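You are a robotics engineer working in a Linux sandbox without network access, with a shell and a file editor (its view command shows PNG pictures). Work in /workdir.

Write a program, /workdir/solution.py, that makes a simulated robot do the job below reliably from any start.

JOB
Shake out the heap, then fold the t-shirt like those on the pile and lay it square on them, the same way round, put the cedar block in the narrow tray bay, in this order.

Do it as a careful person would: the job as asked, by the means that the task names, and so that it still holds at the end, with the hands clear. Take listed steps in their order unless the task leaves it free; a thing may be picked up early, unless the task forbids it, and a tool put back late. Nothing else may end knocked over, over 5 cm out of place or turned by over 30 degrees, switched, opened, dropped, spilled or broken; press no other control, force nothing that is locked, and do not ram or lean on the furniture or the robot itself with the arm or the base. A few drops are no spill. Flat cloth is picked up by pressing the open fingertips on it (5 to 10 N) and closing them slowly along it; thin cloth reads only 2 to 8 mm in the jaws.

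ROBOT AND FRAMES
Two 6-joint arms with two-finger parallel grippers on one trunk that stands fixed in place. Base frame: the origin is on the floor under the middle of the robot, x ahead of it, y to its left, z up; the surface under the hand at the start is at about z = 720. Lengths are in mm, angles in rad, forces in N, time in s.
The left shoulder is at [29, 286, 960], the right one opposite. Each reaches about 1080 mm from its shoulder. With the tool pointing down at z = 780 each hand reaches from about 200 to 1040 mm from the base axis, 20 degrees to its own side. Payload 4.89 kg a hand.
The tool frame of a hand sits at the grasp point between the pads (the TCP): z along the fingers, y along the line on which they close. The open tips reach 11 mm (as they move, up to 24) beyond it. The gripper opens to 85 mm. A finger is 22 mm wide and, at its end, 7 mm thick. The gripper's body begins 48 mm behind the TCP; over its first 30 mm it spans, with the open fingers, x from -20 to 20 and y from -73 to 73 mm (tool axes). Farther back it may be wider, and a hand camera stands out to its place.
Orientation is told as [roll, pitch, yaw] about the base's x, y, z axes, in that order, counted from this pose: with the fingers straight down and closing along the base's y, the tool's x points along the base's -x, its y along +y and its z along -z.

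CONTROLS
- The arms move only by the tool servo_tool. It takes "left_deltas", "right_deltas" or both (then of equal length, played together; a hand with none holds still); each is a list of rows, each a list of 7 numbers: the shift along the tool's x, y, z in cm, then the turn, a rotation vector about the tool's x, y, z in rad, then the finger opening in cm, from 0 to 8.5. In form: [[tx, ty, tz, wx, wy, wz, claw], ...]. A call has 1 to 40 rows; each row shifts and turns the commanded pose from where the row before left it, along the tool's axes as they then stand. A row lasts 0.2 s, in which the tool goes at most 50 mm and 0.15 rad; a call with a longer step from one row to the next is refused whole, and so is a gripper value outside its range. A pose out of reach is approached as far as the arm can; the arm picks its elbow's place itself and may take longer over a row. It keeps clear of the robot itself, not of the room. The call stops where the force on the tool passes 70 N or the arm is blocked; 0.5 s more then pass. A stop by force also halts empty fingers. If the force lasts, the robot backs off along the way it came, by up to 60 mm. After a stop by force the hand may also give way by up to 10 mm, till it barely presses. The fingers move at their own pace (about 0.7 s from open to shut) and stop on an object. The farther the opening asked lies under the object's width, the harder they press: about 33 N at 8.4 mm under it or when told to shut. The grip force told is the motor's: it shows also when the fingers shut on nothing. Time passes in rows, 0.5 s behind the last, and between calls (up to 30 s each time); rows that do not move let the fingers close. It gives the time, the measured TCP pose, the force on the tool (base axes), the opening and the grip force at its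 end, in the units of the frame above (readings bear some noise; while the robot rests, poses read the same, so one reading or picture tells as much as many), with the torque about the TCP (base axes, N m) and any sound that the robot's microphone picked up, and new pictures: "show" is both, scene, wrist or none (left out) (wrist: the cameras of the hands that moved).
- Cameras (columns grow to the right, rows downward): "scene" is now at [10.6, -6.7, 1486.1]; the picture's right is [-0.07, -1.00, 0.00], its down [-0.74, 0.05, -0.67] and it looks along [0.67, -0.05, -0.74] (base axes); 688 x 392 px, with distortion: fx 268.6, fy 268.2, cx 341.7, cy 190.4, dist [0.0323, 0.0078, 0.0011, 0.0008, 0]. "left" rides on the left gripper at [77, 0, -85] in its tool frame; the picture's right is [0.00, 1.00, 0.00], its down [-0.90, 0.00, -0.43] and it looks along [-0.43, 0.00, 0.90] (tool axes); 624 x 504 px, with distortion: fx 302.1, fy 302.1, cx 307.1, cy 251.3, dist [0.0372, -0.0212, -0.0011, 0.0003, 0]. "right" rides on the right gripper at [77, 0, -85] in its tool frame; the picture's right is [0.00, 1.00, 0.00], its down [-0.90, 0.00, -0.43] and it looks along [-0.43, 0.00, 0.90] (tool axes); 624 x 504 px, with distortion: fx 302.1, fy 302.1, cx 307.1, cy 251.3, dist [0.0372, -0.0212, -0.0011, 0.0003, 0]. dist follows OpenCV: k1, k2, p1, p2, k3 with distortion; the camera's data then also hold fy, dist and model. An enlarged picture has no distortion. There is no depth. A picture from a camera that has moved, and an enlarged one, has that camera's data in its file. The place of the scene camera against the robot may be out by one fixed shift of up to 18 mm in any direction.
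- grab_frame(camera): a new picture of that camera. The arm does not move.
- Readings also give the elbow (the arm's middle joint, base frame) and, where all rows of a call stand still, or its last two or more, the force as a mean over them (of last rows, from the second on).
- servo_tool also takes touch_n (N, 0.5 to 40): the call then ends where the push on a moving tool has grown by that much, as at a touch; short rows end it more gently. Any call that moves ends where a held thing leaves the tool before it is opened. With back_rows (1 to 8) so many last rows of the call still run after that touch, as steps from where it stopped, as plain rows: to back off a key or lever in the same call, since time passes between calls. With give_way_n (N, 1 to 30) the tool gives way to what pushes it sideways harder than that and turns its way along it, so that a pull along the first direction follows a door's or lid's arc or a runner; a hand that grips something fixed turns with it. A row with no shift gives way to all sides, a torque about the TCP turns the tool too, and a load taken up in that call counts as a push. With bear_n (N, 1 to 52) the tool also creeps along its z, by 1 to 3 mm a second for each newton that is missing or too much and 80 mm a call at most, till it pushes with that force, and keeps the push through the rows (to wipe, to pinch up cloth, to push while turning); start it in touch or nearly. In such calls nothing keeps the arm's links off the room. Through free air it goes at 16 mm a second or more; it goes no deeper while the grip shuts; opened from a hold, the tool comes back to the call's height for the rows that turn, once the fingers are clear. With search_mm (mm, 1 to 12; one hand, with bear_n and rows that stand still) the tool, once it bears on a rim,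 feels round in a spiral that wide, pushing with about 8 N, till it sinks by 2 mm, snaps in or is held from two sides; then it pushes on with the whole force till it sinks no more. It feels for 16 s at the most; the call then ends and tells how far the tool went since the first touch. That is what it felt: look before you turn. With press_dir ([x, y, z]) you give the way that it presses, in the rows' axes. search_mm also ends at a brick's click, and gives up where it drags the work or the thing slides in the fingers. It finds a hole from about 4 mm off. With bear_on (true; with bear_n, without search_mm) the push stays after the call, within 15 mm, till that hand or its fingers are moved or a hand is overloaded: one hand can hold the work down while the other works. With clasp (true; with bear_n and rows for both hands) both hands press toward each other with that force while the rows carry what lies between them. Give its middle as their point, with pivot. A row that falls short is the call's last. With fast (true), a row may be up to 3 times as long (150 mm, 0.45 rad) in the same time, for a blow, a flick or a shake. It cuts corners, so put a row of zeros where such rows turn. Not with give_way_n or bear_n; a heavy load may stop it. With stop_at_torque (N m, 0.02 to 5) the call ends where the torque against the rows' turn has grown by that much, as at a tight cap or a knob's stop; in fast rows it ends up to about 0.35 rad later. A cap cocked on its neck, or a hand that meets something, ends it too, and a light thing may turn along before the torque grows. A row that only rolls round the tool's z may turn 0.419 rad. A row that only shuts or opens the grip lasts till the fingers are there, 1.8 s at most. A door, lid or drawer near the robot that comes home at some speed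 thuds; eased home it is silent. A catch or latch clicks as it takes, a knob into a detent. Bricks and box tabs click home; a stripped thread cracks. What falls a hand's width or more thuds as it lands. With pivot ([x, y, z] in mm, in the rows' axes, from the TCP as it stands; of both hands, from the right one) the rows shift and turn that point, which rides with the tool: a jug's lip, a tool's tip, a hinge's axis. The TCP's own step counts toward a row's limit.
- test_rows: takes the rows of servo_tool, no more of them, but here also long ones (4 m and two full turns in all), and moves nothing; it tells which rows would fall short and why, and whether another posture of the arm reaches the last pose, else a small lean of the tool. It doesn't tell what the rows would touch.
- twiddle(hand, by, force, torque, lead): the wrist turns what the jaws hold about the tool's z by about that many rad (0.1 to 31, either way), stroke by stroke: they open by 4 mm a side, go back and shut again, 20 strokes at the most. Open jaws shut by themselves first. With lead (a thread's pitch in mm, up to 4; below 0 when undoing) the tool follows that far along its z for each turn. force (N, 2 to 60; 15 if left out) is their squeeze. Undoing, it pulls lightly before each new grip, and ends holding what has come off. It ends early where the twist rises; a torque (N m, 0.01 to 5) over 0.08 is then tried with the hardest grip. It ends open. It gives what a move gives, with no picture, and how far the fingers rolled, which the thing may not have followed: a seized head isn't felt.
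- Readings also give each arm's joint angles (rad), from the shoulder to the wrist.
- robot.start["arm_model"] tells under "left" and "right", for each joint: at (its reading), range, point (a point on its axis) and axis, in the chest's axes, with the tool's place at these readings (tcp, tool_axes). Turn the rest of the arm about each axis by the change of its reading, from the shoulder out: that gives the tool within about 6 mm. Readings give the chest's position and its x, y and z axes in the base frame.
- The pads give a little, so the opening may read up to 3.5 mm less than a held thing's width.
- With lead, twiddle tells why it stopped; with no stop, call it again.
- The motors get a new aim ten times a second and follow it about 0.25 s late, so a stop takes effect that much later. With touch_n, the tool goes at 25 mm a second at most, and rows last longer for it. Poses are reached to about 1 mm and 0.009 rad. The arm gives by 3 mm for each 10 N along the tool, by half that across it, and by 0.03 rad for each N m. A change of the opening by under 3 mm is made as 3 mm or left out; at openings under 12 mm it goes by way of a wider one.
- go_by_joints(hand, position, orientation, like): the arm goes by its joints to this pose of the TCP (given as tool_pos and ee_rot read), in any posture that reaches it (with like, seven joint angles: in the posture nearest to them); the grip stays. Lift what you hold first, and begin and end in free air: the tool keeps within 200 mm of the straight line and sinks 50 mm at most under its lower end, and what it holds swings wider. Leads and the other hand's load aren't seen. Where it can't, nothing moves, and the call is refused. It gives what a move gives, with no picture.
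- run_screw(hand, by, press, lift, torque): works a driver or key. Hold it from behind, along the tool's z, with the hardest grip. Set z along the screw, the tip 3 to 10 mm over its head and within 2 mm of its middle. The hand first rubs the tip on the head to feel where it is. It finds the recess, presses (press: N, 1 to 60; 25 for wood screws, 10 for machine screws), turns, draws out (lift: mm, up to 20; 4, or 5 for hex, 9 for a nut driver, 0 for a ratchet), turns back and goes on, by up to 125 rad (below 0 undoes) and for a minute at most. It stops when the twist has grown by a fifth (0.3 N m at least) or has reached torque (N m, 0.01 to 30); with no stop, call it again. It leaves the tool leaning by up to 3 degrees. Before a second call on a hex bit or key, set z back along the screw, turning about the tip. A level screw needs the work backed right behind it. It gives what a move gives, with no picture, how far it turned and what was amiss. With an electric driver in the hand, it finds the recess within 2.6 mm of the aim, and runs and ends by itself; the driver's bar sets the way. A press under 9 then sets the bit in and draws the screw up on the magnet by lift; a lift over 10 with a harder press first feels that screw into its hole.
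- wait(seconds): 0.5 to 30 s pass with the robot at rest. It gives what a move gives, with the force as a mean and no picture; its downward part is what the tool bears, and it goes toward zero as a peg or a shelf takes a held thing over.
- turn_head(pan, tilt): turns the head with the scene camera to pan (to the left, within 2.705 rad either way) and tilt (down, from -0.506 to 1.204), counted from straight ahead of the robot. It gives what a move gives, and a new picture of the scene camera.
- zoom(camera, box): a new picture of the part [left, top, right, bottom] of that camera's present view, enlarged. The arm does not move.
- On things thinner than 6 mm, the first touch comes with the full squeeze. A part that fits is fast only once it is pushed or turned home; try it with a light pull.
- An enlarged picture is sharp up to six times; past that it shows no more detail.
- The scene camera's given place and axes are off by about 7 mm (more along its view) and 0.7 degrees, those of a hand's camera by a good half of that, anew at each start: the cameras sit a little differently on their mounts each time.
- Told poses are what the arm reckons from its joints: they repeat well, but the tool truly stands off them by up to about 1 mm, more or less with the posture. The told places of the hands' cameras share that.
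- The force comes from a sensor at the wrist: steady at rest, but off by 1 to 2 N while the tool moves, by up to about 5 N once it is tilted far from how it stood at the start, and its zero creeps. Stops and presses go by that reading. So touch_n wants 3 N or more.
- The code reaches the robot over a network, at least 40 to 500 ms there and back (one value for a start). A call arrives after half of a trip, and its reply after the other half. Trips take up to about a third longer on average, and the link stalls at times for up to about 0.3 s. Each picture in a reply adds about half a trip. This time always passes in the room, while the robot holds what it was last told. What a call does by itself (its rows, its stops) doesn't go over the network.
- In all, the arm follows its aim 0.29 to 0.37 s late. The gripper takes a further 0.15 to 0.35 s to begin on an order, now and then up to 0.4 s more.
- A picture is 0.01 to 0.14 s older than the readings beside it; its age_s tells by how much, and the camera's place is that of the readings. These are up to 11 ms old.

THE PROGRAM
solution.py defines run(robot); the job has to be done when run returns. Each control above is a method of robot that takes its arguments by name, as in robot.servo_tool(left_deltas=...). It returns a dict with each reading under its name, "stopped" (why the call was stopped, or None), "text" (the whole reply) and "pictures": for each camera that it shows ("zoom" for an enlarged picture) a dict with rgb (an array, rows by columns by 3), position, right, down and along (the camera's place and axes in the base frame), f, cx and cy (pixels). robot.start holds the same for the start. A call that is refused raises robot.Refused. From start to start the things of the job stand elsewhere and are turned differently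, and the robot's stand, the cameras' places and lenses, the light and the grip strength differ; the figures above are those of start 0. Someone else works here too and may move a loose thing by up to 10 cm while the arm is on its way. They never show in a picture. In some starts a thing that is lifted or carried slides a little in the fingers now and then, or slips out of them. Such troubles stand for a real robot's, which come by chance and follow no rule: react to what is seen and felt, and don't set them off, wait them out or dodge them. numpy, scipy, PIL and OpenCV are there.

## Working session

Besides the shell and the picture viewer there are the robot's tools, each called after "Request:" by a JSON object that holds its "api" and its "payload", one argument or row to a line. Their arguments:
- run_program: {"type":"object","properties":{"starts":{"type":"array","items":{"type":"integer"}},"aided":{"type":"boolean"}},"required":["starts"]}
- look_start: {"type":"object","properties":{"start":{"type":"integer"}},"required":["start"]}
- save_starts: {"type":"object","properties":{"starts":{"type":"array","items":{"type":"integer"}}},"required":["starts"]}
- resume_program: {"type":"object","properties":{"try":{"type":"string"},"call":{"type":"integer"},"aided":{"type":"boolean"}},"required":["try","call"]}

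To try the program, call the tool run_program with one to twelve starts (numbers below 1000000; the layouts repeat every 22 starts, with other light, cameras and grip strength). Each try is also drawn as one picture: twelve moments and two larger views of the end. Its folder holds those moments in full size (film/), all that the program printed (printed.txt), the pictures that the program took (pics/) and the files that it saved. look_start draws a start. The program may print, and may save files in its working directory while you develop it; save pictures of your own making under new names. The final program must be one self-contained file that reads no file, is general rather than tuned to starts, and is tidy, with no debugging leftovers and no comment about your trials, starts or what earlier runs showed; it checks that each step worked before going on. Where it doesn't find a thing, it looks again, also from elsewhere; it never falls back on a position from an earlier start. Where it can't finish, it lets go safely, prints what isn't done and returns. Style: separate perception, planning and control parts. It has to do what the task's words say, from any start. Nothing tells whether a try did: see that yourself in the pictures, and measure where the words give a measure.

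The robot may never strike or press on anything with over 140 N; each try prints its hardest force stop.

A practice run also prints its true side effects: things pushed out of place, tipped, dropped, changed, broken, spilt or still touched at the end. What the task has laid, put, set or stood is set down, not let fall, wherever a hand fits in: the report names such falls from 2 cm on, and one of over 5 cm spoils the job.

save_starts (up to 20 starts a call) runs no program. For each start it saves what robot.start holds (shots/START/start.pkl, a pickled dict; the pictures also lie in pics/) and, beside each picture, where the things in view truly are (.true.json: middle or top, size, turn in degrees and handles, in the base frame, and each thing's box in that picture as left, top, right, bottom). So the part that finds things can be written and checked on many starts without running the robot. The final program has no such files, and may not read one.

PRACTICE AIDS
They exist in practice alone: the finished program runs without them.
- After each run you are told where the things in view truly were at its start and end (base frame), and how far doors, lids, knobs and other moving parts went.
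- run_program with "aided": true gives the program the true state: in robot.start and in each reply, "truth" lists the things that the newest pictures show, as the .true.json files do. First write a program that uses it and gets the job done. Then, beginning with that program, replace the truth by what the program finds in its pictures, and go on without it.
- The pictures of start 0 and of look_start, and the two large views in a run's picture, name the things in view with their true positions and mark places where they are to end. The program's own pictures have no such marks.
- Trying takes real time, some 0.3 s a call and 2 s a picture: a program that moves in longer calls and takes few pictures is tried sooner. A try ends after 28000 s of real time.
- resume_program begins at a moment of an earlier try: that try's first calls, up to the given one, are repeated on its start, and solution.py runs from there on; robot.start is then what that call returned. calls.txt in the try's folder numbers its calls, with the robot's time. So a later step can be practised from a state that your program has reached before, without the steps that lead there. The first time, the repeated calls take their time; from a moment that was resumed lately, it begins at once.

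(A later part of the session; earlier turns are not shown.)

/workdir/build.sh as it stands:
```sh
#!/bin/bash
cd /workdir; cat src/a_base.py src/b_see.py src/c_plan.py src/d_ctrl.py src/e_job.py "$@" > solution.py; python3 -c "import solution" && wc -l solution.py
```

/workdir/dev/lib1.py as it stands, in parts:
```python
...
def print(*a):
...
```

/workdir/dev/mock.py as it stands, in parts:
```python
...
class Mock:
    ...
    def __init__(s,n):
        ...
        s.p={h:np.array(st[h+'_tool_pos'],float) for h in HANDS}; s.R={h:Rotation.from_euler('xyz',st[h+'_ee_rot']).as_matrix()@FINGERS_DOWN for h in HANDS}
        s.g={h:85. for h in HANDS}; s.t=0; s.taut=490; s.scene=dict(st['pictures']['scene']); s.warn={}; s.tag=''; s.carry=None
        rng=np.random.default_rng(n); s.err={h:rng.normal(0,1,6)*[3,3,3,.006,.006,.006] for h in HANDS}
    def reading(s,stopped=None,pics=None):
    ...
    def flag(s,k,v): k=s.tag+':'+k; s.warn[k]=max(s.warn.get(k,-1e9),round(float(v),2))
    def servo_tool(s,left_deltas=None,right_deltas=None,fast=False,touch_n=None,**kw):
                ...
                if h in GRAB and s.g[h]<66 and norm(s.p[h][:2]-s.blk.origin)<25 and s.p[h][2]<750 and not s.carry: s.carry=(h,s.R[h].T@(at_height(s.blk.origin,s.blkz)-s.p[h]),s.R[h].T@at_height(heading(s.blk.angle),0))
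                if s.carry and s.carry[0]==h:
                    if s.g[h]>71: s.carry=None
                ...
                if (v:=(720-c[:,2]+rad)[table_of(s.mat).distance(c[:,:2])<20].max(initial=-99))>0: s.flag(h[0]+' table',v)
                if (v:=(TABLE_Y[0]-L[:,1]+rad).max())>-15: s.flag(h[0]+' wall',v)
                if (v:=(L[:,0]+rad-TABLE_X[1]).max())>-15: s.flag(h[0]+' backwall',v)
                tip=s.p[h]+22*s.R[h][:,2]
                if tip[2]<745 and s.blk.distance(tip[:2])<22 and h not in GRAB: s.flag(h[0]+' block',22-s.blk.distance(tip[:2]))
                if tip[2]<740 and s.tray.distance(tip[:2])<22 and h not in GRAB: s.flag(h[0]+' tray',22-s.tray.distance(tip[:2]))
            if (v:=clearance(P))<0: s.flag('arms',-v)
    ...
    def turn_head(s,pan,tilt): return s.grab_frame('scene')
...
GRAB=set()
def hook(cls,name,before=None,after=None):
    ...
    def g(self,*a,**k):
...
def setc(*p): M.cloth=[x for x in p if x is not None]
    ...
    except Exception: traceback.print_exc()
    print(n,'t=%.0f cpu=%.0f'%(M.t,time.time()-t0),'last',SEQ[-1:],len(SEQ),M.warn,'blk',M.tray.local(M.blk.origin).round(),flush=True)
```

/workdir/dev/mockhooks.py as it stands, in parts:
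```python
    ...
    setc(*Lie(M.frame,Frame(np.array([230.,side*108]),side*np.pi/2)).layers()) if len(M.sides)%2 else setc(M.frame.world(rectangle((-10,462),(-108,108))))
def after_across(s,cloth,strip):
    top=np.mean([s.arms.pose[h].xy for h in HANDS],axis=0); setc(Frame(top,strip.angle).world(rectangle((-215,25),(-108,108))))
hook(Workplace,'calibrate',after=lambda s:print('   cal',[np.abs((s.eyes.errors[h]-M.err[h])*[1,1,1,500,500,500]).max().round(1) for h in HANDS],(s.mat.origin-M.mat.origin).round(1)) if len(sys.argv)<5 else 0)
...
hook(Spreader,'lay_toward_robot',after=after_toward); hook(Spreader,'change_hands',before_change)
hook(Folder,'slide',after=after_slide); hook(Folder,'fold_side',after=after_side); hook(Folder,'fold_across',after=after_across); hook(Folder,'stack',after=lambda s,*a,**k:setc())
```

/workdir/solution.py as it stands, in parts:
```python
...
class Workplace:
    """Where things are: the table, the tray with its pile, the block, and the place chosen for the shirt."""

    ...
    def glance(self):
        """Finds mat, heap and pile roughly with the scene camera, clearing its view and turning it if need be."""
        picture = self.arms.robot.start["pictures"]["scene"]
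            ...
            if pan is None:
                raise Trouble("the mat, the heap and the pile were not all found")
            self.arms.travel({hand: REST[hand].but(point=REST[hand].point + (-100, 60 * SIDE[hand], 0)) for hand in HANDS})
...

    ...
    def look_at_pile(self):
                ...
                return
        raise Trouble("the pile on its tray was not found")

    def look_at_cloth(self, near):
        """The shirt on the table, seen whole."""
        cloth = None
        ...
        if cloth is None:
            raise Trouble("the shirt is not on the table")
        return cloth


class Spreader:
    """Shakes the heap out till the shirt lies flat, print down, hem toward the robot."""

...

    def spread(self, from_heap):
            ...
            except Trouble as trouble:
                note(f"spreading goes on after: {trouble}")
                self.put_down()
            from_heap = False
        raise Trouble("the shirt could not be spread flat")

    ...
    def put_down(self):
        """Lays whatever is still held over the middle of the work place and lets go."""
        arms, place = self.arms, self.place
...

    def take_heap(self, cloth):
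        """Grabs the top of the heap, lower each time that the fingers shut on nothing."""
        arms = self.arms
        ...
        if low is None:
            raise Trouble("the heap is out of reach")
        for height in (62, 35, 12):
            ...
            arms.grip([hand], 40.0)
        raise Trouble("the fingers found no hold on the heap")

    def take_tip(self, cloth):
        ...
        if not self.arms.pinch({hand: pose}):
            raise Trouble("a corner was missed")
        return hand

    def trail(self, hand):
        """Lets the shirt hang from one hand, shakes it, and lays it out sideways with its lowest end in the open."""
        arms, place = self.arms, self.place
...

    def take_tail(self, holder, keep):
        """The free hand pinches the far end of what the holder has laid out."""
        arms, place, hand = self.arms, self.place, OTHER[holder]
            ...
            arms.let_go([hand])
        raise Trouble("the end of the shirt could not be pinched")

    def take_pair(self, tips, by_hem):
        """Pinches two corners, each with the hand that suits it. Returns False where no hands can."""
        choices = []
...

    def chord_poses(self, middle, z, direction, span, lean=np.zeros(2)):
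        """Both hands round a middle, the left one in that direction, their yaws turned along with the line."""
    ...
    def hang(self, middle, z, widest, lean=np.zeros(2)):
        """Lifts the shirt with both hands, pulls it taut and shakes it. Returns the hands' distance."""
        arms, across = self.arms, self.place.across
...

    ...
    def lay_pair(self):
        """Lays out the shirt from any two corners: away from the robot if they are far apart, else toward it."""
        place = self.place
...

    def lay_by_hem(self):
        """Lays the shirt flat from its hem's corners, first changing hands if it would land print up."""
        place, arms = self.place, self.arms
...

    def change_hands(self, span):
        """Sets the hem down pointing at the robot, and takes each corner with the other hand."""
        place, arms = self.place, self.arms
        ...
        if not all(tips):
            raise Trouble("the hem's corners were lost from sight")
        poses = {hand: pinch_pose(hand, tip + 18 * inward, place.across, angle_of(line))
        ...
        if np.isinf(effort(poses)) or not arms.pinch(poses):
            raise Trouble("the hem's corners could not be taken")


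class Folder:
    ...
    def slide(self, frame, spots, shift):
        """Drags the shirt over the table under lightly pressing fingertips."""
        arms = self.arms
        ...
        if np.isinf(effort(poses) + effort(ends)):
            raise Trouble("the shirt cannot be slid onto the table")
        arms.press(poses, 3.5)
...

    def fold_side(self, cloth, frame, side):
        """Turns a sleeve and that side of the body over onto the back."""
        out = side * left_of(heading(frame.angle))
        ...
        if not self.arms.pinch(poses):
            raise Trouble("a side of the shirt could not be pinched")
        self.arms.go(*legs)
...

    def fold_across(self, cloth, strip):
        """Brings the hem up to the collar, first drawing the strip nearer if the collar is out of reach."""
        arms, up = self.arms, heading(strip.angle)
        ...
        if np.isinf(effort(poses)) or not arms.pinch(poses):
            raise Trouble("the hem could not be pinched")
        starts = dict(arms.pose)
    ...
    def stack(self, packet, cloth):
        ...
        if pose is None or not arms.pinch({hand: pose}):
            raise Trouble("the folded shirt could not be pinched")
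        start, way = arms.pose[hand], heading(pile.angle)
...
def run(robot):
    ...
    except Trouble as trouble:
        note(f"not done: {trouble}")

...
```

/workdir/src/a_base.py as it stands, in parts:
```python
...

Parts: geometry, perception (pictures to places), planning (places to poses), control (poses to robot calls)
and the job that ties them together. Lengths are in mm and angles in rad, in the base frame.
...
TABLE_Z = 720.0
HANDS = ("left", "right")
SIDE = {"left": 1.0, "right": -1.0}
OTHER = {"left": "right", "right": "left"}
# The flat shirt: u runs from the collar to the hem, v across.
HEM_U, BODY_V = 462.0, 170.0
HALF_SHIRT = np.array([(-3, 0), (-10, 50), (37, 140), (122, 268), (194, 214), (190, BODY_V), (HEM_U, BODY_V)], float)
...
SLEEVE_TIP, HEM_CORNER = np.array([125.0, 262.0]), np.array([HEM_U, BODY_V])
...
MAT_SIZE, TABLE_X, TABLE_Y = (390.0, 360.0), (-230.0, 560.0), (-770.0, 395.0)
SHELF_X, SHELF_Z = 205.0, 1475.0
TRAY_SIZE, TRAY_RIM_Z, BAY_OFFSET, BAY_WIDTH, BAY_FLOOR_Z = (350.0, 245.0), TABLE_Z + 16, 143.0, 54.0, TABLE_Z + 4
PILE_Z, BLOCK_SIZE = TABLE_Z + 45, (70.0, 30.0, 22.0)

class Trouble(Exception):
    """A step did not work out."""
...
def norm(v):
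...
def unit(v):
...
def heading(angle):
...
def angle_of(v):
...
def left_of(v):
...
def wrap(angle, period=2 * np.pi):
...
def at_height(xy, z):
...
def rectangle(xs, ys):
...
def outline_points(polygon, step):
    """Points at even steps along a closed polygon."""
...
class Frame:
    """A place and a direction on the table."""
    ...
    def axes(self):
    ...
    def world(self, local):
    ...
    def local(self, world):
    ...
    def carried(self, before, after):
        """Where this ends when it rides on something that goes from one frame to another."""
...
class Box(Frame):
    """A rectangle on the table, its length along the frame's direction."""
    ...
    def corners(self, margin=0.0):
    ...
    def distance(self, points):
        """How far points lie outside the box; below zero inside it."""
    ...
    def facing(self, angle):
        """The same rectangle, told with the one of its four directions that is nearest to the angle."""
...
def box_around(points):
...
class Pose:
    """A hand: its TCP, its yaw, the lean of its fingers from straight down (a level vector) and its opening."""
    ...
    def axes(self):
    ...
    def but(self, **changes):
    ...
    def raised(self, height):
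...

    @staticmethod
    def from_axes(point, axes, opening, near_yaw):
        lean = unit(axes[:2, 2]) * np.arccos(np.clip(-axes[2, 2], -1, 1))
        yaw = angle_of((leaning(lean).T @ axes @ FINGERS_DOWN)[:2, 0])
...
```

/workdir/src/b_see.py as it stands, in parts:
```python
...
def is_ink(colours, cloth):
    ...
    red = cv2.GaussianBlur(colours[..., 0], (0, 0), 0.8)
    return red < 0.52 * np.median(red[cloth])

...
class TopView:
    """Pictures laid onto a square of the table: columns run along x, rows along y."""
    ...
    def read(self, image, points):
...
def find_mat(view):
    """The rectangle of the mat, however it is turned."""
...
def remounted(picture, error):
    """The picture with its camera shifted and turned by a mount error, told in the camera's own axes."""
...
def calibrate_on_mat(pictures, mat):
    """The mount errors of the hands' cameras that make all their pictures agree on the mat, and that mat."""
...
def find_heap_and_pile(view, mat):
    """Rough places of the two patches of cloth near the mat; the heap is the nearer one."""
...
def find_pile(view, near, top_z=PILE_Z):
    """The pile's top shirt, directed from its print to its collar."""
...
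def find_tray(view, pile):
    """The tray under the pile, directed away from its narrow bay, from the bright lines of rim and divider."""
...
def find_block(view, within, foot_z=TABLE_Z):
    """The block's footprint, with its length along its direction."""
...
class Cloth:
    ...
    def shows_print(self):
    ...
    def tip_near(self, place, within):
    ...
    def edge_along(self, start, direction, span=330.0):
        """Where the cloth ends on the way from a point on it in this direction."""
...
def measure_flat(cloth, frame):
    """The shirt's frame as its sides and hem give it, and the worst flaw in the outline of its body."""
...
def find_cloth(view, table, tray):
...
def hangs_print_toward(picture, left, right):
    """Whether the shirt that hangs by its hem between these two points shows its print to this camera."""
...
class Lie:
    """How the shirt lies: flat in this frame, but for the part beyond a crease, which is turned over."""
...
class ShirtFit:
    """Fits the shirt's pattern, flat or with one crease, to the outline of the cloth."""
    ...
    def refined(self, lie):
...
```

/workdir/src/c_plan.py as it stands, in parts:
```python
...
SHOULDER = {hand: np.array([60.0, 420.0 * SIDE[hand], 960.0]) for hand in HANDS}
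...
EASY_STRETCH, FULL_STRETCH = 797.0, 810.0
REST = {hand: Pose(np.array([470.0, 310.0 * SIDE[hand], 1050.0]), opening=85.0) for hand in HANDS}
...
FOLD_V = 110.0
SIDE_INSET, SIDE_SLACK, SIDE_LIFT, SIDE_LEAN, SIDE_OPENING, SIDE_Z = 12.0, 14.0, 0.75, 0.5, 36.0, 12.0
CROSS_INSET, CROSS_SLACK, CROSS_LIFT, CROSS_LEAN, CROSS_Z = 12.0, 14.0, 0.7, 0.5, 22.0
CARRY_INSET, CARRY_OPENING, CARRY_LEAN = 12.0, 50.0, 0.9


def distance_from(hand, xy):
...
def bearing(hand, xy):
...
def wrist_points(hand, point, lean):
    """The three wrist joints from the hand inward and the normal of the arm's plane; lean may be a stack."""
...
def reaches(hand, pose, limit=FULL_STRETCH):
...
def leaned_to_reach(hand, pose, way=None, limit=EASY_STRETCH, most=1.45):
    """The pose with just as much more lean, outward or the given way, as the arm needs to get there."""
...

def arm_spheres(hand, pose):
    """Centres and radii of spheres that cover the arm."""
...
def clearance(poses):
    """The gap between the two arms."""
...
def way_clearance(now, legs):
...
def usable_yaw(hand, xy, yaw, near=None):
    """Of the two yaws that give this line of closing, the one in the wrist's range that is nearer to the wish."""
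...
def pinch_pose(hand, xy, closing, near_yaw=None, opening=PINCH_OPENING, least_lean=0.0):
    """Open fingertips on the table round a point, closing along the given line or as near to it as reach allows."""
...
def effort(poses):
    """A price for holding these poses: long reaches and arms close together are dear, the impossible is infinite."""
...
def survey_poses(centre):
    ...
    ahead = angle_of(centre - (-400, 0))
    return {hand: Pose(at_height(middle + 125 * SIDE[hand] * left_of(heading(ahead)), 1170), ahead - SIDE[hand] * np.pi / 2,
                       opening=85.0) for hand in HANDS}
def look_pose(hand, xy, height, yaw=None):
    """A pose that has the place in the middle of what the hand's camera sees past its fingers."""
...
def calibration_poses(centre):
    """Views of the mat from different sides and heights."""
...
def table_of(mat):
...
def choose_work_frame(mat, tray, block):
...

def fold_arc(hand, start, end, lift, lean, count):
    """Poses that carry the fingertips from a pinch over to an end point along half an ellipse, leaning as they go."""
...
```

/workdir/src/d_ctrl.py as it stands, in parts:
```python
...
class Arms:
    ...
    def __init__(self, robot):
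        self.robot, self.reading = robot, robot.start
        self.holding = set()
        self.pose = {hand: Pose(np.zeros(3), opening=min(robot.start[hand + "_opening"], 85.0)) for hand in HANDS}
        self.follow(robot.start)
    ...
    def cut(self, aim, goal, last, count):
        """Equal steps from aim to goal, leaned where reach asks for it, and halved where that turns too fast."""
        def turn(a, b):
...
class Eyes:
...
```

View /workdir/v/p.png

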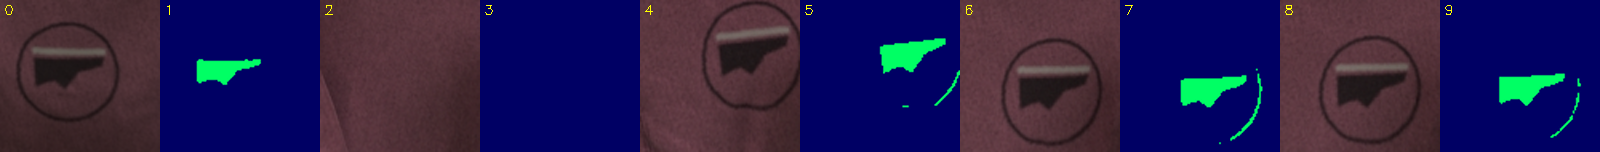

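```bash
cd /workdir; python3 - <<'EOF'
s=open('src/a_base.py').read()
s=s.replace("HEM_U, BODY_V = 462.0, 170.0","HEM_U, BODY_V = 462.0, 173.0")
open('src/a_base.py','w').write(s)
s=open('src/b_see.py').read()
s=s.replace("red < 0.52 * np.median","red < 0.58 * np.median")
open('src/b_see.py','w').write(s)

s=open('src/c_plan.py').read()
s=s.replace('''CARRY_INSET, CARRY_OPENING, CARRY_LEAN = 12.0, 50.0, 0.9
''','''CARRY_V, CARRY_INSET, CARRY_OPENING, CARRY_LEAN, CARRY_END, CARRY_Z, CARRY_LEAD = 78.0, 10.0, 40.0, 0.4, 14.0, 34.0, 35.0
TRAY_HOLD, TRAY_HOLD_Z, UPRIGHT_REACH = np.array([2 - TRAY_SIZE[0] / 2, 0.0]), TABLE_Z + 30, 893.0
BLOCK_HOLD_Z, BLOCK_LIFT = TABLE_Z + 20, 27.0
''')
s=s.replace('''def arm_spheres(hand, pose):''','''def shelf_gap(hand, point, lean, mat):
    """The room between the wrist and the wall shelf."""
    centre, inner, outer, _ = wrist_points(hand, point, lean)
    joints = np.stack([centre + (centre - point) / 8, centre, inner + 0.4 * (inner - centre), outer])
    before, below = SHELF_X - mat.local(joints[..., :2])[..., 0], SHELF_Z - joints[..., 2]
    return np.where(np.minimum(before, below) > 0, np.hypot(before, below), np.maximum(before, below)).min(axis=0) - 52


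def ducked(hand, pose, mat, room=15.0):
    """The pose, leaned toward the wall by as much as keeps the wrist clear of the shelf."""
    if mat is None or shelf_gap(hand, pose.point, pose.lean, mat) >= room:
        return pose
    leans = pose.lean + np.arange(0, 1.2, 0.01)[:, None] * heading(mat.angle)
    return pose.but(lean=leans[np.argmax(np.minimum(shelf_gap(hand, pose.point, leans, mat), room))])


def wall_gap(hand, pose, mat):
    """The room between the arm and the wall at the table's right end."""
    centres, radii = arm_spheres(hand, pose)
    return float((mat.local(centres[:, :2])[:, 1] - radii).min() - TABLE_Y[0])


def arm_spheres(hand, pose):''')
s=s.replace("left_of(heading(ahead)), 1170)","left_of(heading(ahead)), 1160)")
s=s.replace('''def fold_arc(''','''def chord_poses(now, middle, z, direction, span, lean=np.zeros(2), apart=0.0):
    """Both hands round a middle, the left one in that direction, their yaws turned along with the line between them."""
    turn, poses = wrap(angle_of(direction) - angle_of(now["left"].xy - now["right"].xy)), {}
    for hand in HANDS:
        xy = middle + SIDE[hand] * direction * span / 2
        yaw = np.clip(now[hand].yaw + turn, bearing(hand, xy) - 2.7, bearing(hand, xy) + 2.7)
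        poses[hand] = Pose(at_height(xy, z), yaw, lean - apart * SIDE[hand] * direction)
    return poses


def fold_arc(''')
s=s.rstrip('\n')+'''


def plan_lay(held, pile, length):
    """Legs that lift a packet by its fold, trail it over the pile's collar end and lay it down, and their price."""
    way, span = -heading(pile.angle), norm(held["left"].xy - held["right"].xy) + 3
    start, chord = (held["left"].xy + held["right"].xy) / 2, unit(held["left"].xy - held["right"].xy)
    top, plans = PILE_Z + length + 40, []
    for apart in (0.0, 0.15, 0.3):
        def over_pile(along, z, lean=0.0):
            return chord_poses(held, pile.origin + along * way, z, left_of(way), span, -lean * way, apart)

        end = length / 2 - CARRY_END
        ends = (over_pile(end, PILE_Z + CARRY_Z, lean) for lean in np.linspace(CARRY_LEAN, 0, 5))
        down = next((poses for poses in ends if all(reaches(hand, poses[hand], EASY_STRETCH) for hand in HANDS)),
                    over_pile(end, PILE_Z + CARRY_Z))
        legs = [chord_poses(held, start - along * left_of(chord), z, chord, span, apart=apart * share)
                for along, z, share in ((45, TABLE_Z + 150, 0.5), (70, top, 1))]
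        legs += [over_pile(-length / 2 - CARRY_LEAD, top), over_pile(-length / 2, PILE_Z + length), down]
        gap = way_clearance(held, legs)
        if gap > -5 and all(reaches(hand, leaned_to_reach(hand, leg[hand], most=1.0)) for leg in legs for hand in HANDS):
            plans.append((1000 * apart + 40 * max(12 - gap, 0), legs))
    return min(plans, key=lambda plan: plan[0]) if plans else (np.inf, None)


def packet_pinches(packet):
    """Both hands on the packet's fold."""
    return {hand: pinch_pose(hand, packet.world((CARRY_INSET - packet.length / 2, CARRY_V * SIDE[hand])), heading(packet.angle),
                             packet.angle - SIDE[hand] * np.pi / 2, CARRY_OPENING) for hand in HANDS}


def tray_hold(tray, twist):
    """The right hand on the outer wall of the tray's narrow bay."""
    return Pose(at_height(tray.world(TRAY_HOLD), TRAY_HOLD_Z), tray.angle + twist)


class TrayTrip:
    """Plans how the tray slides and turns to a place where both hands can lay the packet on its pile."""

    def __init__(self, mat, tray, pile, packet, block):
        self.mat, self.table, self.tray, self.pile, self.packet = mat, table_of(mat), tray, pile, packet
        self.things = np.vstack([outline_points(box.corners(), 20) for box in (packet, block) if box] + [packet.origin])
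        self.spots = mat.world([(x, y) for x in range(-130, 261, 15) for y in range(-560, 281, 15)])

    def room(self, spots, angle):
        """For the tray at these spots: its gap to the things on the table, and how far it hangs over the table's edge."""
        shape = replace(self.tray, origin=np.zeros(2), angle=angle)
        return (shape.distance(self.things - spots[:, None]).min(axis=1),
                self.table.distance(spots[:, None] + shape.corners()).max(axis=1))

    def goals(self):
        """Places for the tray, the most promising first."""
        found, middle = [], self.tray.local(self.pile.origin)
        for turn in np.arange(-0.9, 1.21, 0.15):
            at = Frame(np.zeros(2), self.packet.angle + np.pi + turn)
            gap, overhang = self.room(self.spots, at.angle)
            price = 2 * np.maximum(overhang + 15, 0) ** 2 + 300 * turn ** 2
            for hand in HANDS:
                for along, easy in ((-110, 780), (160, 860)):
                    far = distance_from(hand, self.spots + at.world(middle + (along, -CARRY_V * SIDE[hand])))
                    price += np.maximum(far - easy, 0) ** 2 / 12
            usable = (gap > 28) & (overhang < 40) & (distance_from("right", self.spots + at.world(TRAY_HOLD)) < UPRIGHT_REACH - 8)
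            order = [k for k in np.argsort(price) if usable[k]][:30:3]
            found += [(price[k], replace(self.tray, origin=self.spots[k], angle=at.angle)) for k in order]
        return sorted(found, key=lambda goal: goal[0])

    def is_free(self, a, b, twist):
        count = 2 + int(norm(b.origin - a.origin) / 30 + abs(b.angle - a.angle) / 0.2)
        for share in np.linspace(0, 1, count)[1:]:
            tray = Frame(a.origin + share * (b.origin - a.origin), a.angle + share * (b.angle - a.angle))
            hold, (gap, overhang) = tray_hold(tray, twist), self.room(tray.origin[None], tray.angle)
            if (gap[0] < 10 or overhang[0] > 70 or not 330 < distance_from("right", hold.xy) < UPRIGHT_REACH + 5
                    or abs(hold.yaw - bearing("right", hold.xy)) > 2.7 or wall_gap("right", hold, self.mat) < 8):
                return False
        return True

    def route(self, goal):
        """The tray's stations on the way to a goal, turning where it has room, and the hand's twist against it."""
        radius, start = norm(TRAY_SIZE) / 2 + 10, self.tray
        clear = np.linalg.norm(self.things - self.spots[:, None], axis=2).min(axis=1) > radius
        spots = self.spots[clear & (self.mat.local(self.spots)[:, 1] > TABLE_Y[0] + radius + 10)]
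        price = np.linalg.norm(spots - start.origin, axis=1) + np.linalg.norm(spots - goal.origin, axis=1)
        price += 3 * np.maximum(self.table.distance(spots) + radius, 0)
        short = wrap(goal.angle - start.angle)
        for spot in spots[np.argsort(price)][:240:4]:
            for turn in (short, short - np.sign(short) * 2 * np.pi):
                twist = wrap(bearing("right", spot) - start.angle - turn / 2 - np.pi / 2, np.pi)
                twist = bearing("right", spot) - start.angle - turn / 2 - twist
                stations = [start, *(replace(start, origin=origin, angle=start.angle + turned)
                                     for origin, turned in ((spot, 0), (spot, turn), (goal.origin, turn)))]
                if all(self.is_free(a, b, twist) for a, b in zip(stations, stations[1:])):
                    return stations, twist
        return None

    def plan(self):
        held, priced = packet_pinches(self.packet), []
        if np.isinf(effort(held)):
            raise Trouble("the folded shirt is out of reach")
        for price, goal in self.goals()[:60]:
            if len(priced) < 4 or price < min(total for total, _ in priced):
                total = price + plan_lay(held, self.pile.carried(self.tray, goal), self.packet.length)[0]
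                priced += [(total, goal)] if np.isfinite(total) else []
        for _, goal in sorted(priced, key=lambda choice: choice[0])[:8]:
            route = self.route(goal)
            if route:
                return route
        raise Trouble("the tray cannot be brought into both hands' reach")


def block_hold(hand, block, near_yaw):
    """A hand round the block's ends."""
    return Pose(at_height(block.origin, BLOCK_HOLD_Z), usable_yaw(hand, block.origin, block.angle + np.pi / 2, near_yaw), opening=85.0)


def bay_of(tray):
    return Box(tray.world((-BAY_OFFSET, 0)), tray.angle + np.pi / 2, TRAY_SIZE[1] - 15, BAY_WIDTH)


def place_in_bay(tray):
    """The spot nearest to the bay's middle where the right hand can set the block down."""
    spots = [bay_of(tray).world((along, 0)) for along in (0, 20, -20, 40, -40, 55, -55)]
    return min(spots, key=lambda xy: max(distance_from("right", xy), UPRIGHT_REACH - 10))

'''
open('src/c_plan.py','w').write(s)

s=open('src/d_ctrl.py').read()
s=s.replace("        self.holding = set()\n","        self.holding, self.mat = set(), None\n")
s=s.replace('''    @staticmethod
    def within_reach(hand, pose):
        return leaned_to_reach(hand, pose, limit=FULL_STRETCH - 3)''','''    def within_reach(self, hand, pose):
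        return leaned_to_reach(hand, ducked(hand, pose, self.mat), limit=FULL_STRETCH - 3)''')
s=s.replace("leaned where reach asks for it, and halved","leaned where reach or the shelf asks for it, and halved")
open('src/d_ctrl.py','w').write(s)
EOF
cat > src/e_job.py <<'EOF'
# ---------------------------------------------------------------- the job

def note(text):
    print(text)


class Workplace:
    """Where things are: the table, the tray with its pile, the block, and the place chosen for the shirt."""

    def __init__(self, arms, eyes):
        self.arms, self.eyes = arms, eyes
        self.mat, self.heap, rough_pile = self.glance()
        arms.mat = self.mat
        self.calibrate()
        self.table = table_of(self.mat)
        self.pile = Box(rough_pile, 0.0)
        self.look_at_pile()
        self.work = choose_work_frame(self.mat, self.tray, self.block)
        self.ahead = -heading(self.work.angle)
        self.across = left_of(self.ahead)
        self.middle = self.work.world((230, 0))
        eyes.turn_head(angle_of(self.middle))

    def glance(self):
        """Finds mat, heap and pile roughly with the scene camera, clearing its view and turning it if need be."""
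        picture = self.arms.robot.start["pictures"]["scene"]
        for pan in (0.0, -0.6, 0.6, None):
            view = TopView([picture], (600, 0), 1100, 4.0)
            mat = find_mat(view)
            places = mat and find_heap_and_pile(view, mat)
            if places:
                return mat.facing(angle_of(places[1] - mat.origin) + np.pi / 2), *places
            if pan is None:
                raise Trouble("the mat, the heap and the pile were not all found")
            self.arms.travel({hand: REST[hand].but(point=REST[hand].point + (-100, 60 * SIDE[hand], 0)) for hand in HANDS})
            picture = self.eyes.turn_head(pan)

    def calibrate(self):
        pictures = [p for poses in calibration_poses(self.mat.origin) if poses for p in self.eyes.from_poses(poses)]
        seen = find_mat(TopView(pictures[:2], self.mat.origin, 340))
        self.eyes.errors, self.mat = calibrate_on_mat(pictures, seen.facing(self.mat.angle) if seen else self.mat)
        self.block = None
        self.notice_block([remounted(picture, self.eyes.errors[picture["hand"]]) for picture in pictures])

    def notice_block(self, pictures):
        """Keeps the block's place up to date from pictures that happen to show it."""
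        blocks = (find_block(TopView([picture], self.mat.origin, 560), table_of(self.mat)) for picture in pictures)
        self.block = next(filter(None, blocks), self.block)

    def pile_views(self):
        """Views of the pile from straight above, then from higher up and from both sides."""
        near = self.pile.origin
        for height, aside in ((440, 0), (520, 60), (520, -60)):
            pose = look_pose("right", near + aside * left_of(unit(near - SHOULDER["right"][:2])), height)
            yield TopView(self.eyes.from_poses({"right": pose}), near, 340, 1.0)

    def look_at_pile(self):
        for view in self.pile_views():
            pile = find_pile(view, self.pile.origin)
            tray = pile and find_tray(view, pile)
            if tray:
                self.pile, self.tray = pile, tray
                return
        raise Trouble("the pile on its tray was not found")

    def look_at_tray(self):
        """Finds the tray again, whatever lies on its pile. Returns the view that showed it."""
        for view in self.pile_views():
            top = find_pile(view, self.pile.origin)
            tray = find_tray(view, self.pile) or (top and find_tray(view, top))
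            if tray:
                self.move_tray(tray)
                return view
        raise Trouble("the tray was not found")

    def move_tray(self, tray):
        self.pile, self.tray = self.pile.carried(self.tray, tray), tray

    def look_at_cloth(self, near):
        """The shirt on the table, seen whole."""
        cloth = None
        for _ in range(3):
            pictures = self.eyes.over(near)
            self.notice_block(pictures)
            cloth = find_cloth(TopView(pictures, near, 560), self.table, self.tray)
            if cloth and not cloth.cut_off:
                break
            near = cloth.centre if cloth else self.middle + 0.5 * (self.middle - near)
        if cloth is None:
            raise Trouble("the shirt is not on the table")
        return cloth

    def can_pinch(self, xy):
        """Whether fingertips at this spot stand on the table, clear of the tray and the block."""
        return self.table.distance(xy) < -8 and all(box.distance(xy) > 30 for box in (self.tray, self.block) if box)


class Spreader:
    """Shakes the heap out till the shirt lies flat, print down, hem toward the robot."""
    ROUNDS = 14

    def __init__(self, arms, eyes, place):
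        self.arms, self.eyes, self.place = arms, eyes, place
        self.released, self.hem_lays = None, 0

    def spread(self, near):
        for _ in range(self.ROUNDS):
            cloth = self.place.look_at_cloth(near)
            near, released, self.released = self.place.middle, self.released, None
            fit = ShirtFit(cloth)
            flat = fit.flat()
            if self.is_ready(cloth, flat):
                return cloth, measure_flat(cloth, flat.frame)[0]
            creased = fit.creased(released) if released else None
            try:
                self.improve(cloth, creased if creased and creased.misfit < flat.misfit - 0.1 else flat, released or [])
            except Trouble as trouble:
                note(f"spreading goes on after: {trouble}")
                self.put_down()
        raise Trouble("the shirt could not be spread flat")

    def is_ready(self, cloth, flat):
        if flat.misfit > 0.28 or abs(wrap(flat.frame.angle - self.place.work.angle)) > 0.35 or cloth.shows_print():
            return False
        return measure_flat(cloth, flat.frame)[1] < min(17 + 3 * self.hem_lays, 28)

    def improve(self, cloth, lie, released):
        """Takes the best two corners that lie in the open, or else finds corners by letting the shirt hang."""
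        if lie.misfit < (0.25 if lie.crease else 0.45):
            flip = np.array([1, -1])
            pairs = [(HEM_CORNER, HEM_CORNER * flip), (SLEEVE_TIP, SLEEVE_TIP * flip), (SLEEVE_TIP, HEM_CORNER),
                     (SLEEVE_TIP * flip, HEM_CORNER * flip)]
            for number, pair in enumerate(pairs):
                tips = [cloth.tip_near(lie.place(point), 65) for point in pair]
                if all(tips) and all(map(lie.lies_free, pair)) and self.take_pair(tips, by_hem=number == 0):
                    return self.lay_by_hem() if number == 0 else self.lay_pair()
        if cloth.area < 38000:
            holder = self.take_heap(cloth)
            self.trail(holder, 270)
            holder = self.take_tail(holder, keep=False)
        else:
            holder = self.take_tip(cloth, released)
        self.trail(holder, 340)
        self.take_tail(holder, keep=True)
        return self.lay_pair()

    def put_down(self):
        """Lays whatever is still held over the middle of the work place and lets go."""
        arms, place = self.arms, self.place
        for hand in [hand for hand in HANDS if hand not in arms.holding or arms.gap(hand) < 1.0]:
            arms.let_go([hand])
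        if len(arms.holding) == 2 and min(arms.pose[hand].point[2] for hand in HANDS) > 850:
            arms.let_go([max(HANDS, key=lambda hand: distance_from(hand, place.middle))])
        if len(arms.holding) == 1 and arms.pose[min(arms.holding)].point[2] > 800:
            hand = min(arms.holding)
            arms.travel({OTHER[hand]: REST[OTHER[hand]]})
            arms.move({hand: Pose(at_height(place.middle - 150 * SIDE[hand] * place.across, 1230), arms.pose[hand].yaw)},
                      {hand: Pose(at_height(place.middle + 170 * SIDE[hand] * place.across, 780), arms.pose[hand].yaw)})
        if arms.holding:
            arms.let_go(list(arms.holding))

    def take_heap(self, cloth):
        """Grabs the top of the heap, lower each time that the fingers shut on nothing."""
        arms = self.arms
        hand = min(HANDS, key=lambda h: distance_from(h, cloth.centre) - 60 * (h == "right"))
        deepest = cloth.view.grid[cloth.gaps < 0.8 * cloth.gaps.min()].mean(axis=0)
        low = pinch_pose(hand, deepest, left_of(heading(bearing(hand, deepest))), opening=40.0)
        if low is None:
            raise Trouble("the heap is out of reach")
        for height in (62, 35, 12):
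            arms.travel({hand: low.raised(150), OTHER[hand]: REST[OTHER[hand]]})
            arms.go({hand: low.raised(height)})
            arms.grip([hand], 0.0)
            if arms.gap(hand) > 1.2:
                arms.holding.add(hand)
                return hand
            arms.grip([hand], 40.0)
        raise Trouble("the fingers found no hold on the heap")

    def corner_pinch(self, hand, tip):
        xy = tip[0] + 17 * tip[1]
        return pinch_pose(hand, xy, left_of(tip[1])) if self.place.can_pinch(xy) else None

    def take_tip(self, cloth, released):
        """Pinches the corner that sticks out most, rather not one that was just let go."""
        choices = [(tip[2] + effort({hand: pose}) / 8000 - norm(tip[0] - cloth.centre) / 2000
                    + 0.3 * any(norm(tip[0] - xy) < 90 for xy in released), hand, pose)
                   for tip in cloth.tips() for hand in HANDS for pose in [self.corner_pinch(hand, tip)] if pose]
        if not choices:
            return self.take_heap(cloth)
        _, hand, pose = min(choices, key=lambda choice: choice[0])
        self.arms.travel({OTHER[hand]: REST[OTHER[hand]], hand: pose.raised(70)})
        if not self.arms.pinch({hand: pose}):
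            raise Trouble("a corner was missed")
        return hand

    def trail(self, hand, aside):
        """Lets the shirt hang from one hand, shakes it, and lays it out sideways with its lowest end in the open."""
        arms, place = self.arms, self.place
        way, line, now = SIDE[hand] * place.across, place.work.world((270, 0)), arms.pose[hand]
        yaw = now.yaw - wrap(now.yaw - bearing(hand, line), np.pi) * 0.5
        high = Pose(at_height(line - 160 * way, 1275), yaw)
        arms.go({hand: now.but(point=at_height(now.xy + 0.25 * (high.xy - now.xy), 1030)), OTHER[hand]: REST[OTHER[hand]]},
                {hand: high})
        arms.shake(at_height(70 * way, -20))
        arms.go({hand: Pose(at_height(line + aside * way, 895), yaw, -0.35 * way)})

    def take_tail(self, holder, keep):
        """The free hand pinches the far end of what the holder has laid out."""
        arms, place, hand = self.arms, self.place, OTHER[holder]
        way = SIDE[holder] * place.across
        near = place.work.world((270, 0)) - 40 * way
        for _ in range(3):
            pose = look_pose(hand, near, 470, usable_yaw(hand, near, angle_of(way), angle_of(way)))
            cloth = find_cloth(TopView(self.eyes.from_poses({hand: pose}), near, 420), place.table, place.tray)
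            tips = sorted(cloth.tips() if cloth else [], key=lambda tip: 150 * tip[2] - norm(tip[0] - arms.pose[holder].xy))
            poses = [pose for pose in (self.corner_pinch(hand, tip) for tip in tips[:2])
                     if pose and clearance({**arms.pose, hand: pose}) > 0]
            if not poses:
                break
            if arms.pinch({hand: poses[0]}):
                if not keep:
                    arms.go({hand: arms.pose[hand].raised(120)})
                    arms.let_go([holder], 60.0)
                return hand
            arms.let_go([hand])
        raise Trouble("the end of the shirt could not be pinched")

    def take_pair(self, tips, by_hem):
        """Pinches two corners, each with the hand that suits it. Returns False where no hands can."""
        choices = []
        for left, right in (tips, tips[::-1]):
            chord, poses = unit(left[0] - right[0]), {}
            for hand, tip in zip(HANDS, (left, right)):
                poses[hand] = self.corner_pinch(hand, tip)
                if by_hem and poses[hand]:
                    poses[hand] = pinch_pose(hand, tip[0] + 18 * tip[1], left_of(chord), angle_of(chord) - np.pi * (hand == "left"))
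            choices.append((effort(poses) + 400 * (1 - chord @ self.place.across), poses))
        price, poses = min(choices, key=lambda choice: choice[0])
        if np.isinf(price):
            return False
        if not self.arms.pinch(poses):
            raise Trouble("a corner was missed")
        return True

    def abreast(self, u, z, span, lean=0.0):
        """Both hands side by side over the work place."""
        place = self.place
        return chord_poses(self.arms.pose, place.work.world((u, 0)), z, place.across, span, lean * place.ahead)

    def hang(self, u, z, widest, lean=0.0):
        """Lifts the shirt with both hands, pulls it taut and shakes it. Returns the hands' distance."""
        arms = self.arms
        span = min(norm(arms.pose["left"].xy - arms.pose["right"].xy), widest - 30)
        up = {hand: arms.pose[hand].but(point=at_height(arms.pose[hand].xy, 900)) for hand in HANDS}
        arms.go(up, self.abreast(u, z, span, lean))
        span = arms.pull_taut(widest)
        arms.shake(at_height(-45 * self.place.ahead, -25))
        return span

    def release(self):
        self.released = [self.arms.pose[hand].xy + 15 * self.arms.pose[hand].axes[:2, 2] for hand in HANDS]
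        self.arms.let_go(HANDS)

    def lay_toward_robot(self, span):
        z = TABLE_Z + HEM_U + 15
        for u in range(0, 250, 10):
            poses = self.abreast(u, z, span, 0.8)
            if all(reaches(hand, leaned_to_reach(hand, pose, most=1.3), EASY_STRETCH + 5) for hand, pose in poses.items()):
                break
        self.arms.go(poses, self.abreast(u + HEM_U, TABLE_Z + 32, span, 0.8))
        self.release()

    def lay_pair(self):
        """Lays out the shirt from any two corners: away from the robot if they are far apart, else toward it."""
        span = self.hang(330, 1165, 570)
        if span < 430:
            return self.lay_toward_robot(span)
        self.arms.go(*(self.abreast(u, z, span) for u, z in ((430, 1095), (430, 1075), (70, TABLE_Z + 36))))
        return self.release()

    def lay_by_hem(self):
        """Lays the shirt flat from its hem's corners, first changing hands if it would land print up."""
        arms = self.arms
        for changed in (False, True):
            span = self.hang(200, 1225, 380, 0.6)
            left, right = (arms.pose[hand].point + 20 * arms.pose[hand].axes[:, 2] for hand in HANDS)
            picture = self.eyes.close_up(self.eyes.scene(), (left + right) / 2 - (0, 0, 270), 260)
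            if changed or abs(span - 320) > 45 or hangs_print_toward(picture, left, right):
                break
            self.change_hands(span)
        self.lay_toward_robot(span)
        self.hem_lays += 1

    def change_hands(self, span):
        """Sets the hem down pointing at the robot, and takes each corner with the other hand."""
        place, arms = self.place, self.arms
        middle, line = place.work.world((265, 0)), place.ahead
        arms.go(*(chord_poses(arms.pose, middle + aside * place.across, z, line, span, lean * place.across + 0.3 * line)
                  for aside, z, lean in ((90, 1200, 0.0), (40, 960, 0.2), (-110, TABLE_Z + 34, 0.5))))
        self.release()
        cloth = place.look_at_cloth(middle)
        tips = [cloth.tip_near(xy, 70) for xy in self.released[::-1]]
        self.released = None
        if not all(tips):
            raise Trouble("the hem's corners were lost from sight")
        poses = {hand: pinch_pose(hand, tip + 18 * inward, place.across, angle_of(line))
                 for hand, (tip, inward, _) in zip(HANDS, tips)}
        if np.isinf(effort(poses)) or not arms.pinch(poses):
            raise Trouble("the hem's corners could not be taken")


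class Folder:
    """Folds the flat shirt into a packet: both sides onto the back, then the hem up to the collar."""

    def __init__(self, arms, place):
        self.arms, self.place = arms, place

    def fold(self, cloth, frame):
        """Returns the packet, directed from its fold to its collar."""
        outside = self.place.table.distance(frame.world([(HEM_U, BODY_V), (HEM_U, -BODY_V)])).max() + 15
        if outside > 0:
            self.slide(frame, [(115, -120), (115, 120)], -(outside + 15) * heading(frame.angle))
            cloth = self.place.look_at_cloth(frame.world((230, 0)))
            frame = measure_flat(cloth, ShirtFit(cloth).flat().frame)[0]
        for side in (-1, 1):
            self.fold_side(cloth, frame, side)
            cloth = self.place.look_at_cloth(frame.world((230, 0)))
            if side < 0:
                frame = ShirtFit(cloth).refined(Lie(frame, Frame(np.array([230.0, side * FOLD_V]), side * np.pi / 2))).frame
        strip = self.checked(cloth, frame.angle + np.pi, HEM_U + 15, "strip")
        self.fold_across(cloth, strip)
        return self.checked(self.place.look_at_cloth(strip.origin), strip.angle, PILE_SIZE[0], "packet")

    @staticmethod
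    def checked(cloth, angle, length, name):
        box = box_around(cloth.points).facing(angle)
        if abs(box.length - length) > 35 or abs(box.width - PILE_SIZE[1]) > 35 or cloth.area < 0.8 * box.length * box.width:
            raise Trouble(f"the {name} is out of shape")
        return box

    def slide(self, frame, spots, shift):
        """Drags the shirt over the table under lightly pressing fingertips."""
        arms = self.arms
        poses, ends = ({hand: pinch_pose(hand, xy, left_of(heading(bearing(hand, xy))), opening=30.0)
                        for hand, xy in zip(HANDS, frame.world(spots) + share * shift)} for share in (0, 1))
        if np.isinf(effort(poses) + effort(ends)):
            raise Trouble("the shirt cannot be slid onto the table")
        arms.press(poses, 3.5)
        arms.go({hand: ends[hand].raised(arms.pose[hand].point[2] - poses[hand].point[2] - 1) for hand in HANDS}, shift=15.0)

    def fold_side(self, cloth, frame, side):
        """Turns a sleeve and that side of the body over onto the back."""
        out = side * left_of(heading(frame.angle))
        sleeve, hem = (cloth.edge_along(frame.world((u, 0)), out) - inset * out
                       for u, inset in ((150, SIDE_INSET + 6), (SIDE_HEM_U, SIDE_INSET)))
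        poses, legs = plan_side_fold(frame, side, sleeve, hem)
        if not self.arms.pinch(poses):
            raise Trouble("a side of the shirt could not be pinched")
        self.arms.go(*legs)
        self.arms.let_go(HANDS)

    def fold_across(self, cloth, strip):
        """Brings the hem up to the collar, first drawing the strip nearer if the collar is out of reach."""
        arms, up = self.arms, heading(strip.angle)
        poses = {hand: pinch_pose(hand, cloth.edge_along(strip.world((0, 78 * SIDE[hand])), -up) + CROSS_INSET * up, up,
                                  strip.angle - SIDE[hand] * np.pi / 2, CROSS_OPENING) for hand in HANDS}
        if np.isinf(effort(poses)) or not arms.pinch(poses):
            raise Trouble("the hem could not be pinched")
        starts = dict(arms.pose)
        for drawn in range(0, 211, 10):
            ends = {hand: at_height(strip.world((strip.length / 2 - CROSS_SHORT - drawn, 78 * SIDE[hand])), TABLE_Z + CROSS_Z)
                    for hand in HANDS}
            if all(distance_from(hand, ends[hand]) < 905 for hand in HANDS):
                break
        if drawn:
            starts = {hand: pose.but(point=pose.point + at_height(-drawn * up, 20)) for hand, pose in starts.items()}
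            arms.go({hand: arms.pose[hand].raised(20) for hand in HANDS}, starts, shift=25.0)
        arcs = {hand: fold_arc(hand, starts[hand], ends[hand], CROSS_LIFT * strip.length / 2, -CROSS_LEAN * up, 18) for hand in HANDS}
        arms.go(*({hand: arcs[hand][k] for hand in HANDS} for k in range(18)))
        arms.let_go(HANDS)


class Stacker:
    """Lays the packet on the pile with both hands. For that the tray is slid near, and afterwards back to its place."""

    def __init__(self, arms, eyes, place):
        self.arms, self.eyes, self.place = arms, eyes, place
        self.way_back = None

    def stack(self, packet):
        place = self.place
        place.look_at_pile()
        stations, twist = TrayTrip(place.mat, place.tray, place.pile, packet, place.block).plan()
        self.slide_tray(stations[1:], twist)
        self.way_back = stations[-2::-1], twist
        place.look_at_pile()
        self.lay(packet)
        place.look_at_tray()

    def lay(self, packet):
        arms = self.arms
        if not arms.pinch(packet_pinches(packet)):
            raise Trouble("the folded shirt could not be pinched")
        legs = plan_lay(dict(arms.pose), self.place.pile, packet.length)[1]
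        if legs is None:
            raise Trouble("the pile is out of the hands' reach")
        arms.go(*legs, shift=30.0)
        arms.let_go(HANDS, 30.0)

    def slide_tray(self, stations, twist):
        """Takes the tray by the outer wall of its bay and slides it through these stations."""
        arms, tray = self.arms, self.place.tray
        tray = replace(tray, angle=stations[0].angle + wrap(tray.angle - stations[0].angle))
        hold = tray_hold(tray, twist).but(opening=28.0)
        arms.travel({"left": REST["left"], "right": hold.raised(90)})
        arms.go({"right": hold.raised(18)})
        blocked = arms.move({"right": hold}, touch_n=8.0)
        arms.grip(["right"], 0.0)
        if blocked or not 1.2 < arms.gap("right") < 6:
            arms.let_go(["right"])
            raise Trouble("the tray's wall was missed")
        arms.holding.add("right")
        holds = []
        for a, b in zip([tray] + stations, stations):
            for share in np.linspace(0, 1, 2 + int(abs(b.angle - a.angle) / 0.09))[1:]:
                holds.append(tray_hold(Frame(a.origin + share * (b.origin - a.origin), a.angle + share * (b.angle - a.angle)), twist))
        try:
            arms.go(*({"right": hold} for hold in holds), shift=20.0)
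        finally:
            angle = arms.pose["right"].yaw - twist
            self.place.move_tray(replace(tray, origin=arms.pose["right"].xy - TRAY_HOLD[0] * heading(angle), angle=angle))
            arms.let_go(["right"])

    def return_tray(self):
        """Slides the tray back the way it came, and sees that it stands where it stood."""
        if self.way_back:
            stations, twist = self.way_back
            for _ in range(3):
                self.slide_tray(stations, twist)
                self.place.look_at_tray()
                tray, stations = self.place.tray, stations[-1:]
                if norm(tray.origin - stations[0].origin) < 20 and abs(wrap(tray.angle - stations[0].angle)) < 0.15:
                    self.way_back = None
                    return
            raise Trouble("the tray is not back in its place")


class BlockMover:
    """Puts the cedar block in the narrow bay, carrying it just over the table."""

    def __init__(self, arms, eyes, place):
        self.arms, self.eyes, self.place = arms, eyes, place

    def put_in_bay(self):
        place = self.place
        for _ in range(7):
            block = self.find()
            if bay_of(place.tray).distance(block.corners()).max() < 7:
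                return
            hand = "right" if distance_from("right", block.origin) < UPRIGHT_REACH else "left"
            try:
                self.take(hand, block)
                self.carry_to_bay() if hand == "right" else self.pass_on()
            except Trouble as trouble:
                note(f"the block is tried again after: {trouble}")
                self.set_down(hand)
                place.look_at_tray()
        raise Trouble("the block is not in the narrow bay")

    def find(self):
        """Looks where the block was last, then over the rest of the table."""
        place = self.place
        spots = [place.mat.world(at) for at in ((-110, 220), (-90, -60), (-90, -380), (150, 180), (150, -200))]
        for spot, height in [(place.block.origin, 330)] * bool(place.block) + [(spot, 480) for spot in spots]:
            hand = "right" if distance_from("right", spot) < max(distance_from("left", spot), 880) else "left"
            pictures = self.eyes.from_poses({hand: look_pose(hand, spot, height), OTHER[hand]: REST[OTHER[hand]]})
            for picture in pictures:
                block = find_block(TopView([picture], spot, 400, 1.5), place.table, TABLE_Z + 2)
                if block:
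                    place.block = block
                    return block
        raise Trouble("the block was not found")

    def take(self, hand, block):
        """Hovers till a last picture shows the block right under the fingers, then grips its ends."""
        arms, place = self.arms, self.place
        for _ in range(4):
            hold = block_hold(hand, block, place.tray.angle if hand == "right" else None)
            seen = find_block(TopView(self.eyes.from_poses({hand: hold.raised(105)}), block.origin, 200, 1.0), place.table)
            if seen is None or distance_from(hand, seen.origin) > UPRIGHT_REACH + 8:
                raise Trouble("the block is not where it was")
            moved, block = norm(seen.origin - block.origin), seen
            place.block = block
            if moved < 12:
                break
        hold = block_hold(hand, block, hold.yaw).raised(4 * (place.tray.distance(block.origin) < 0))
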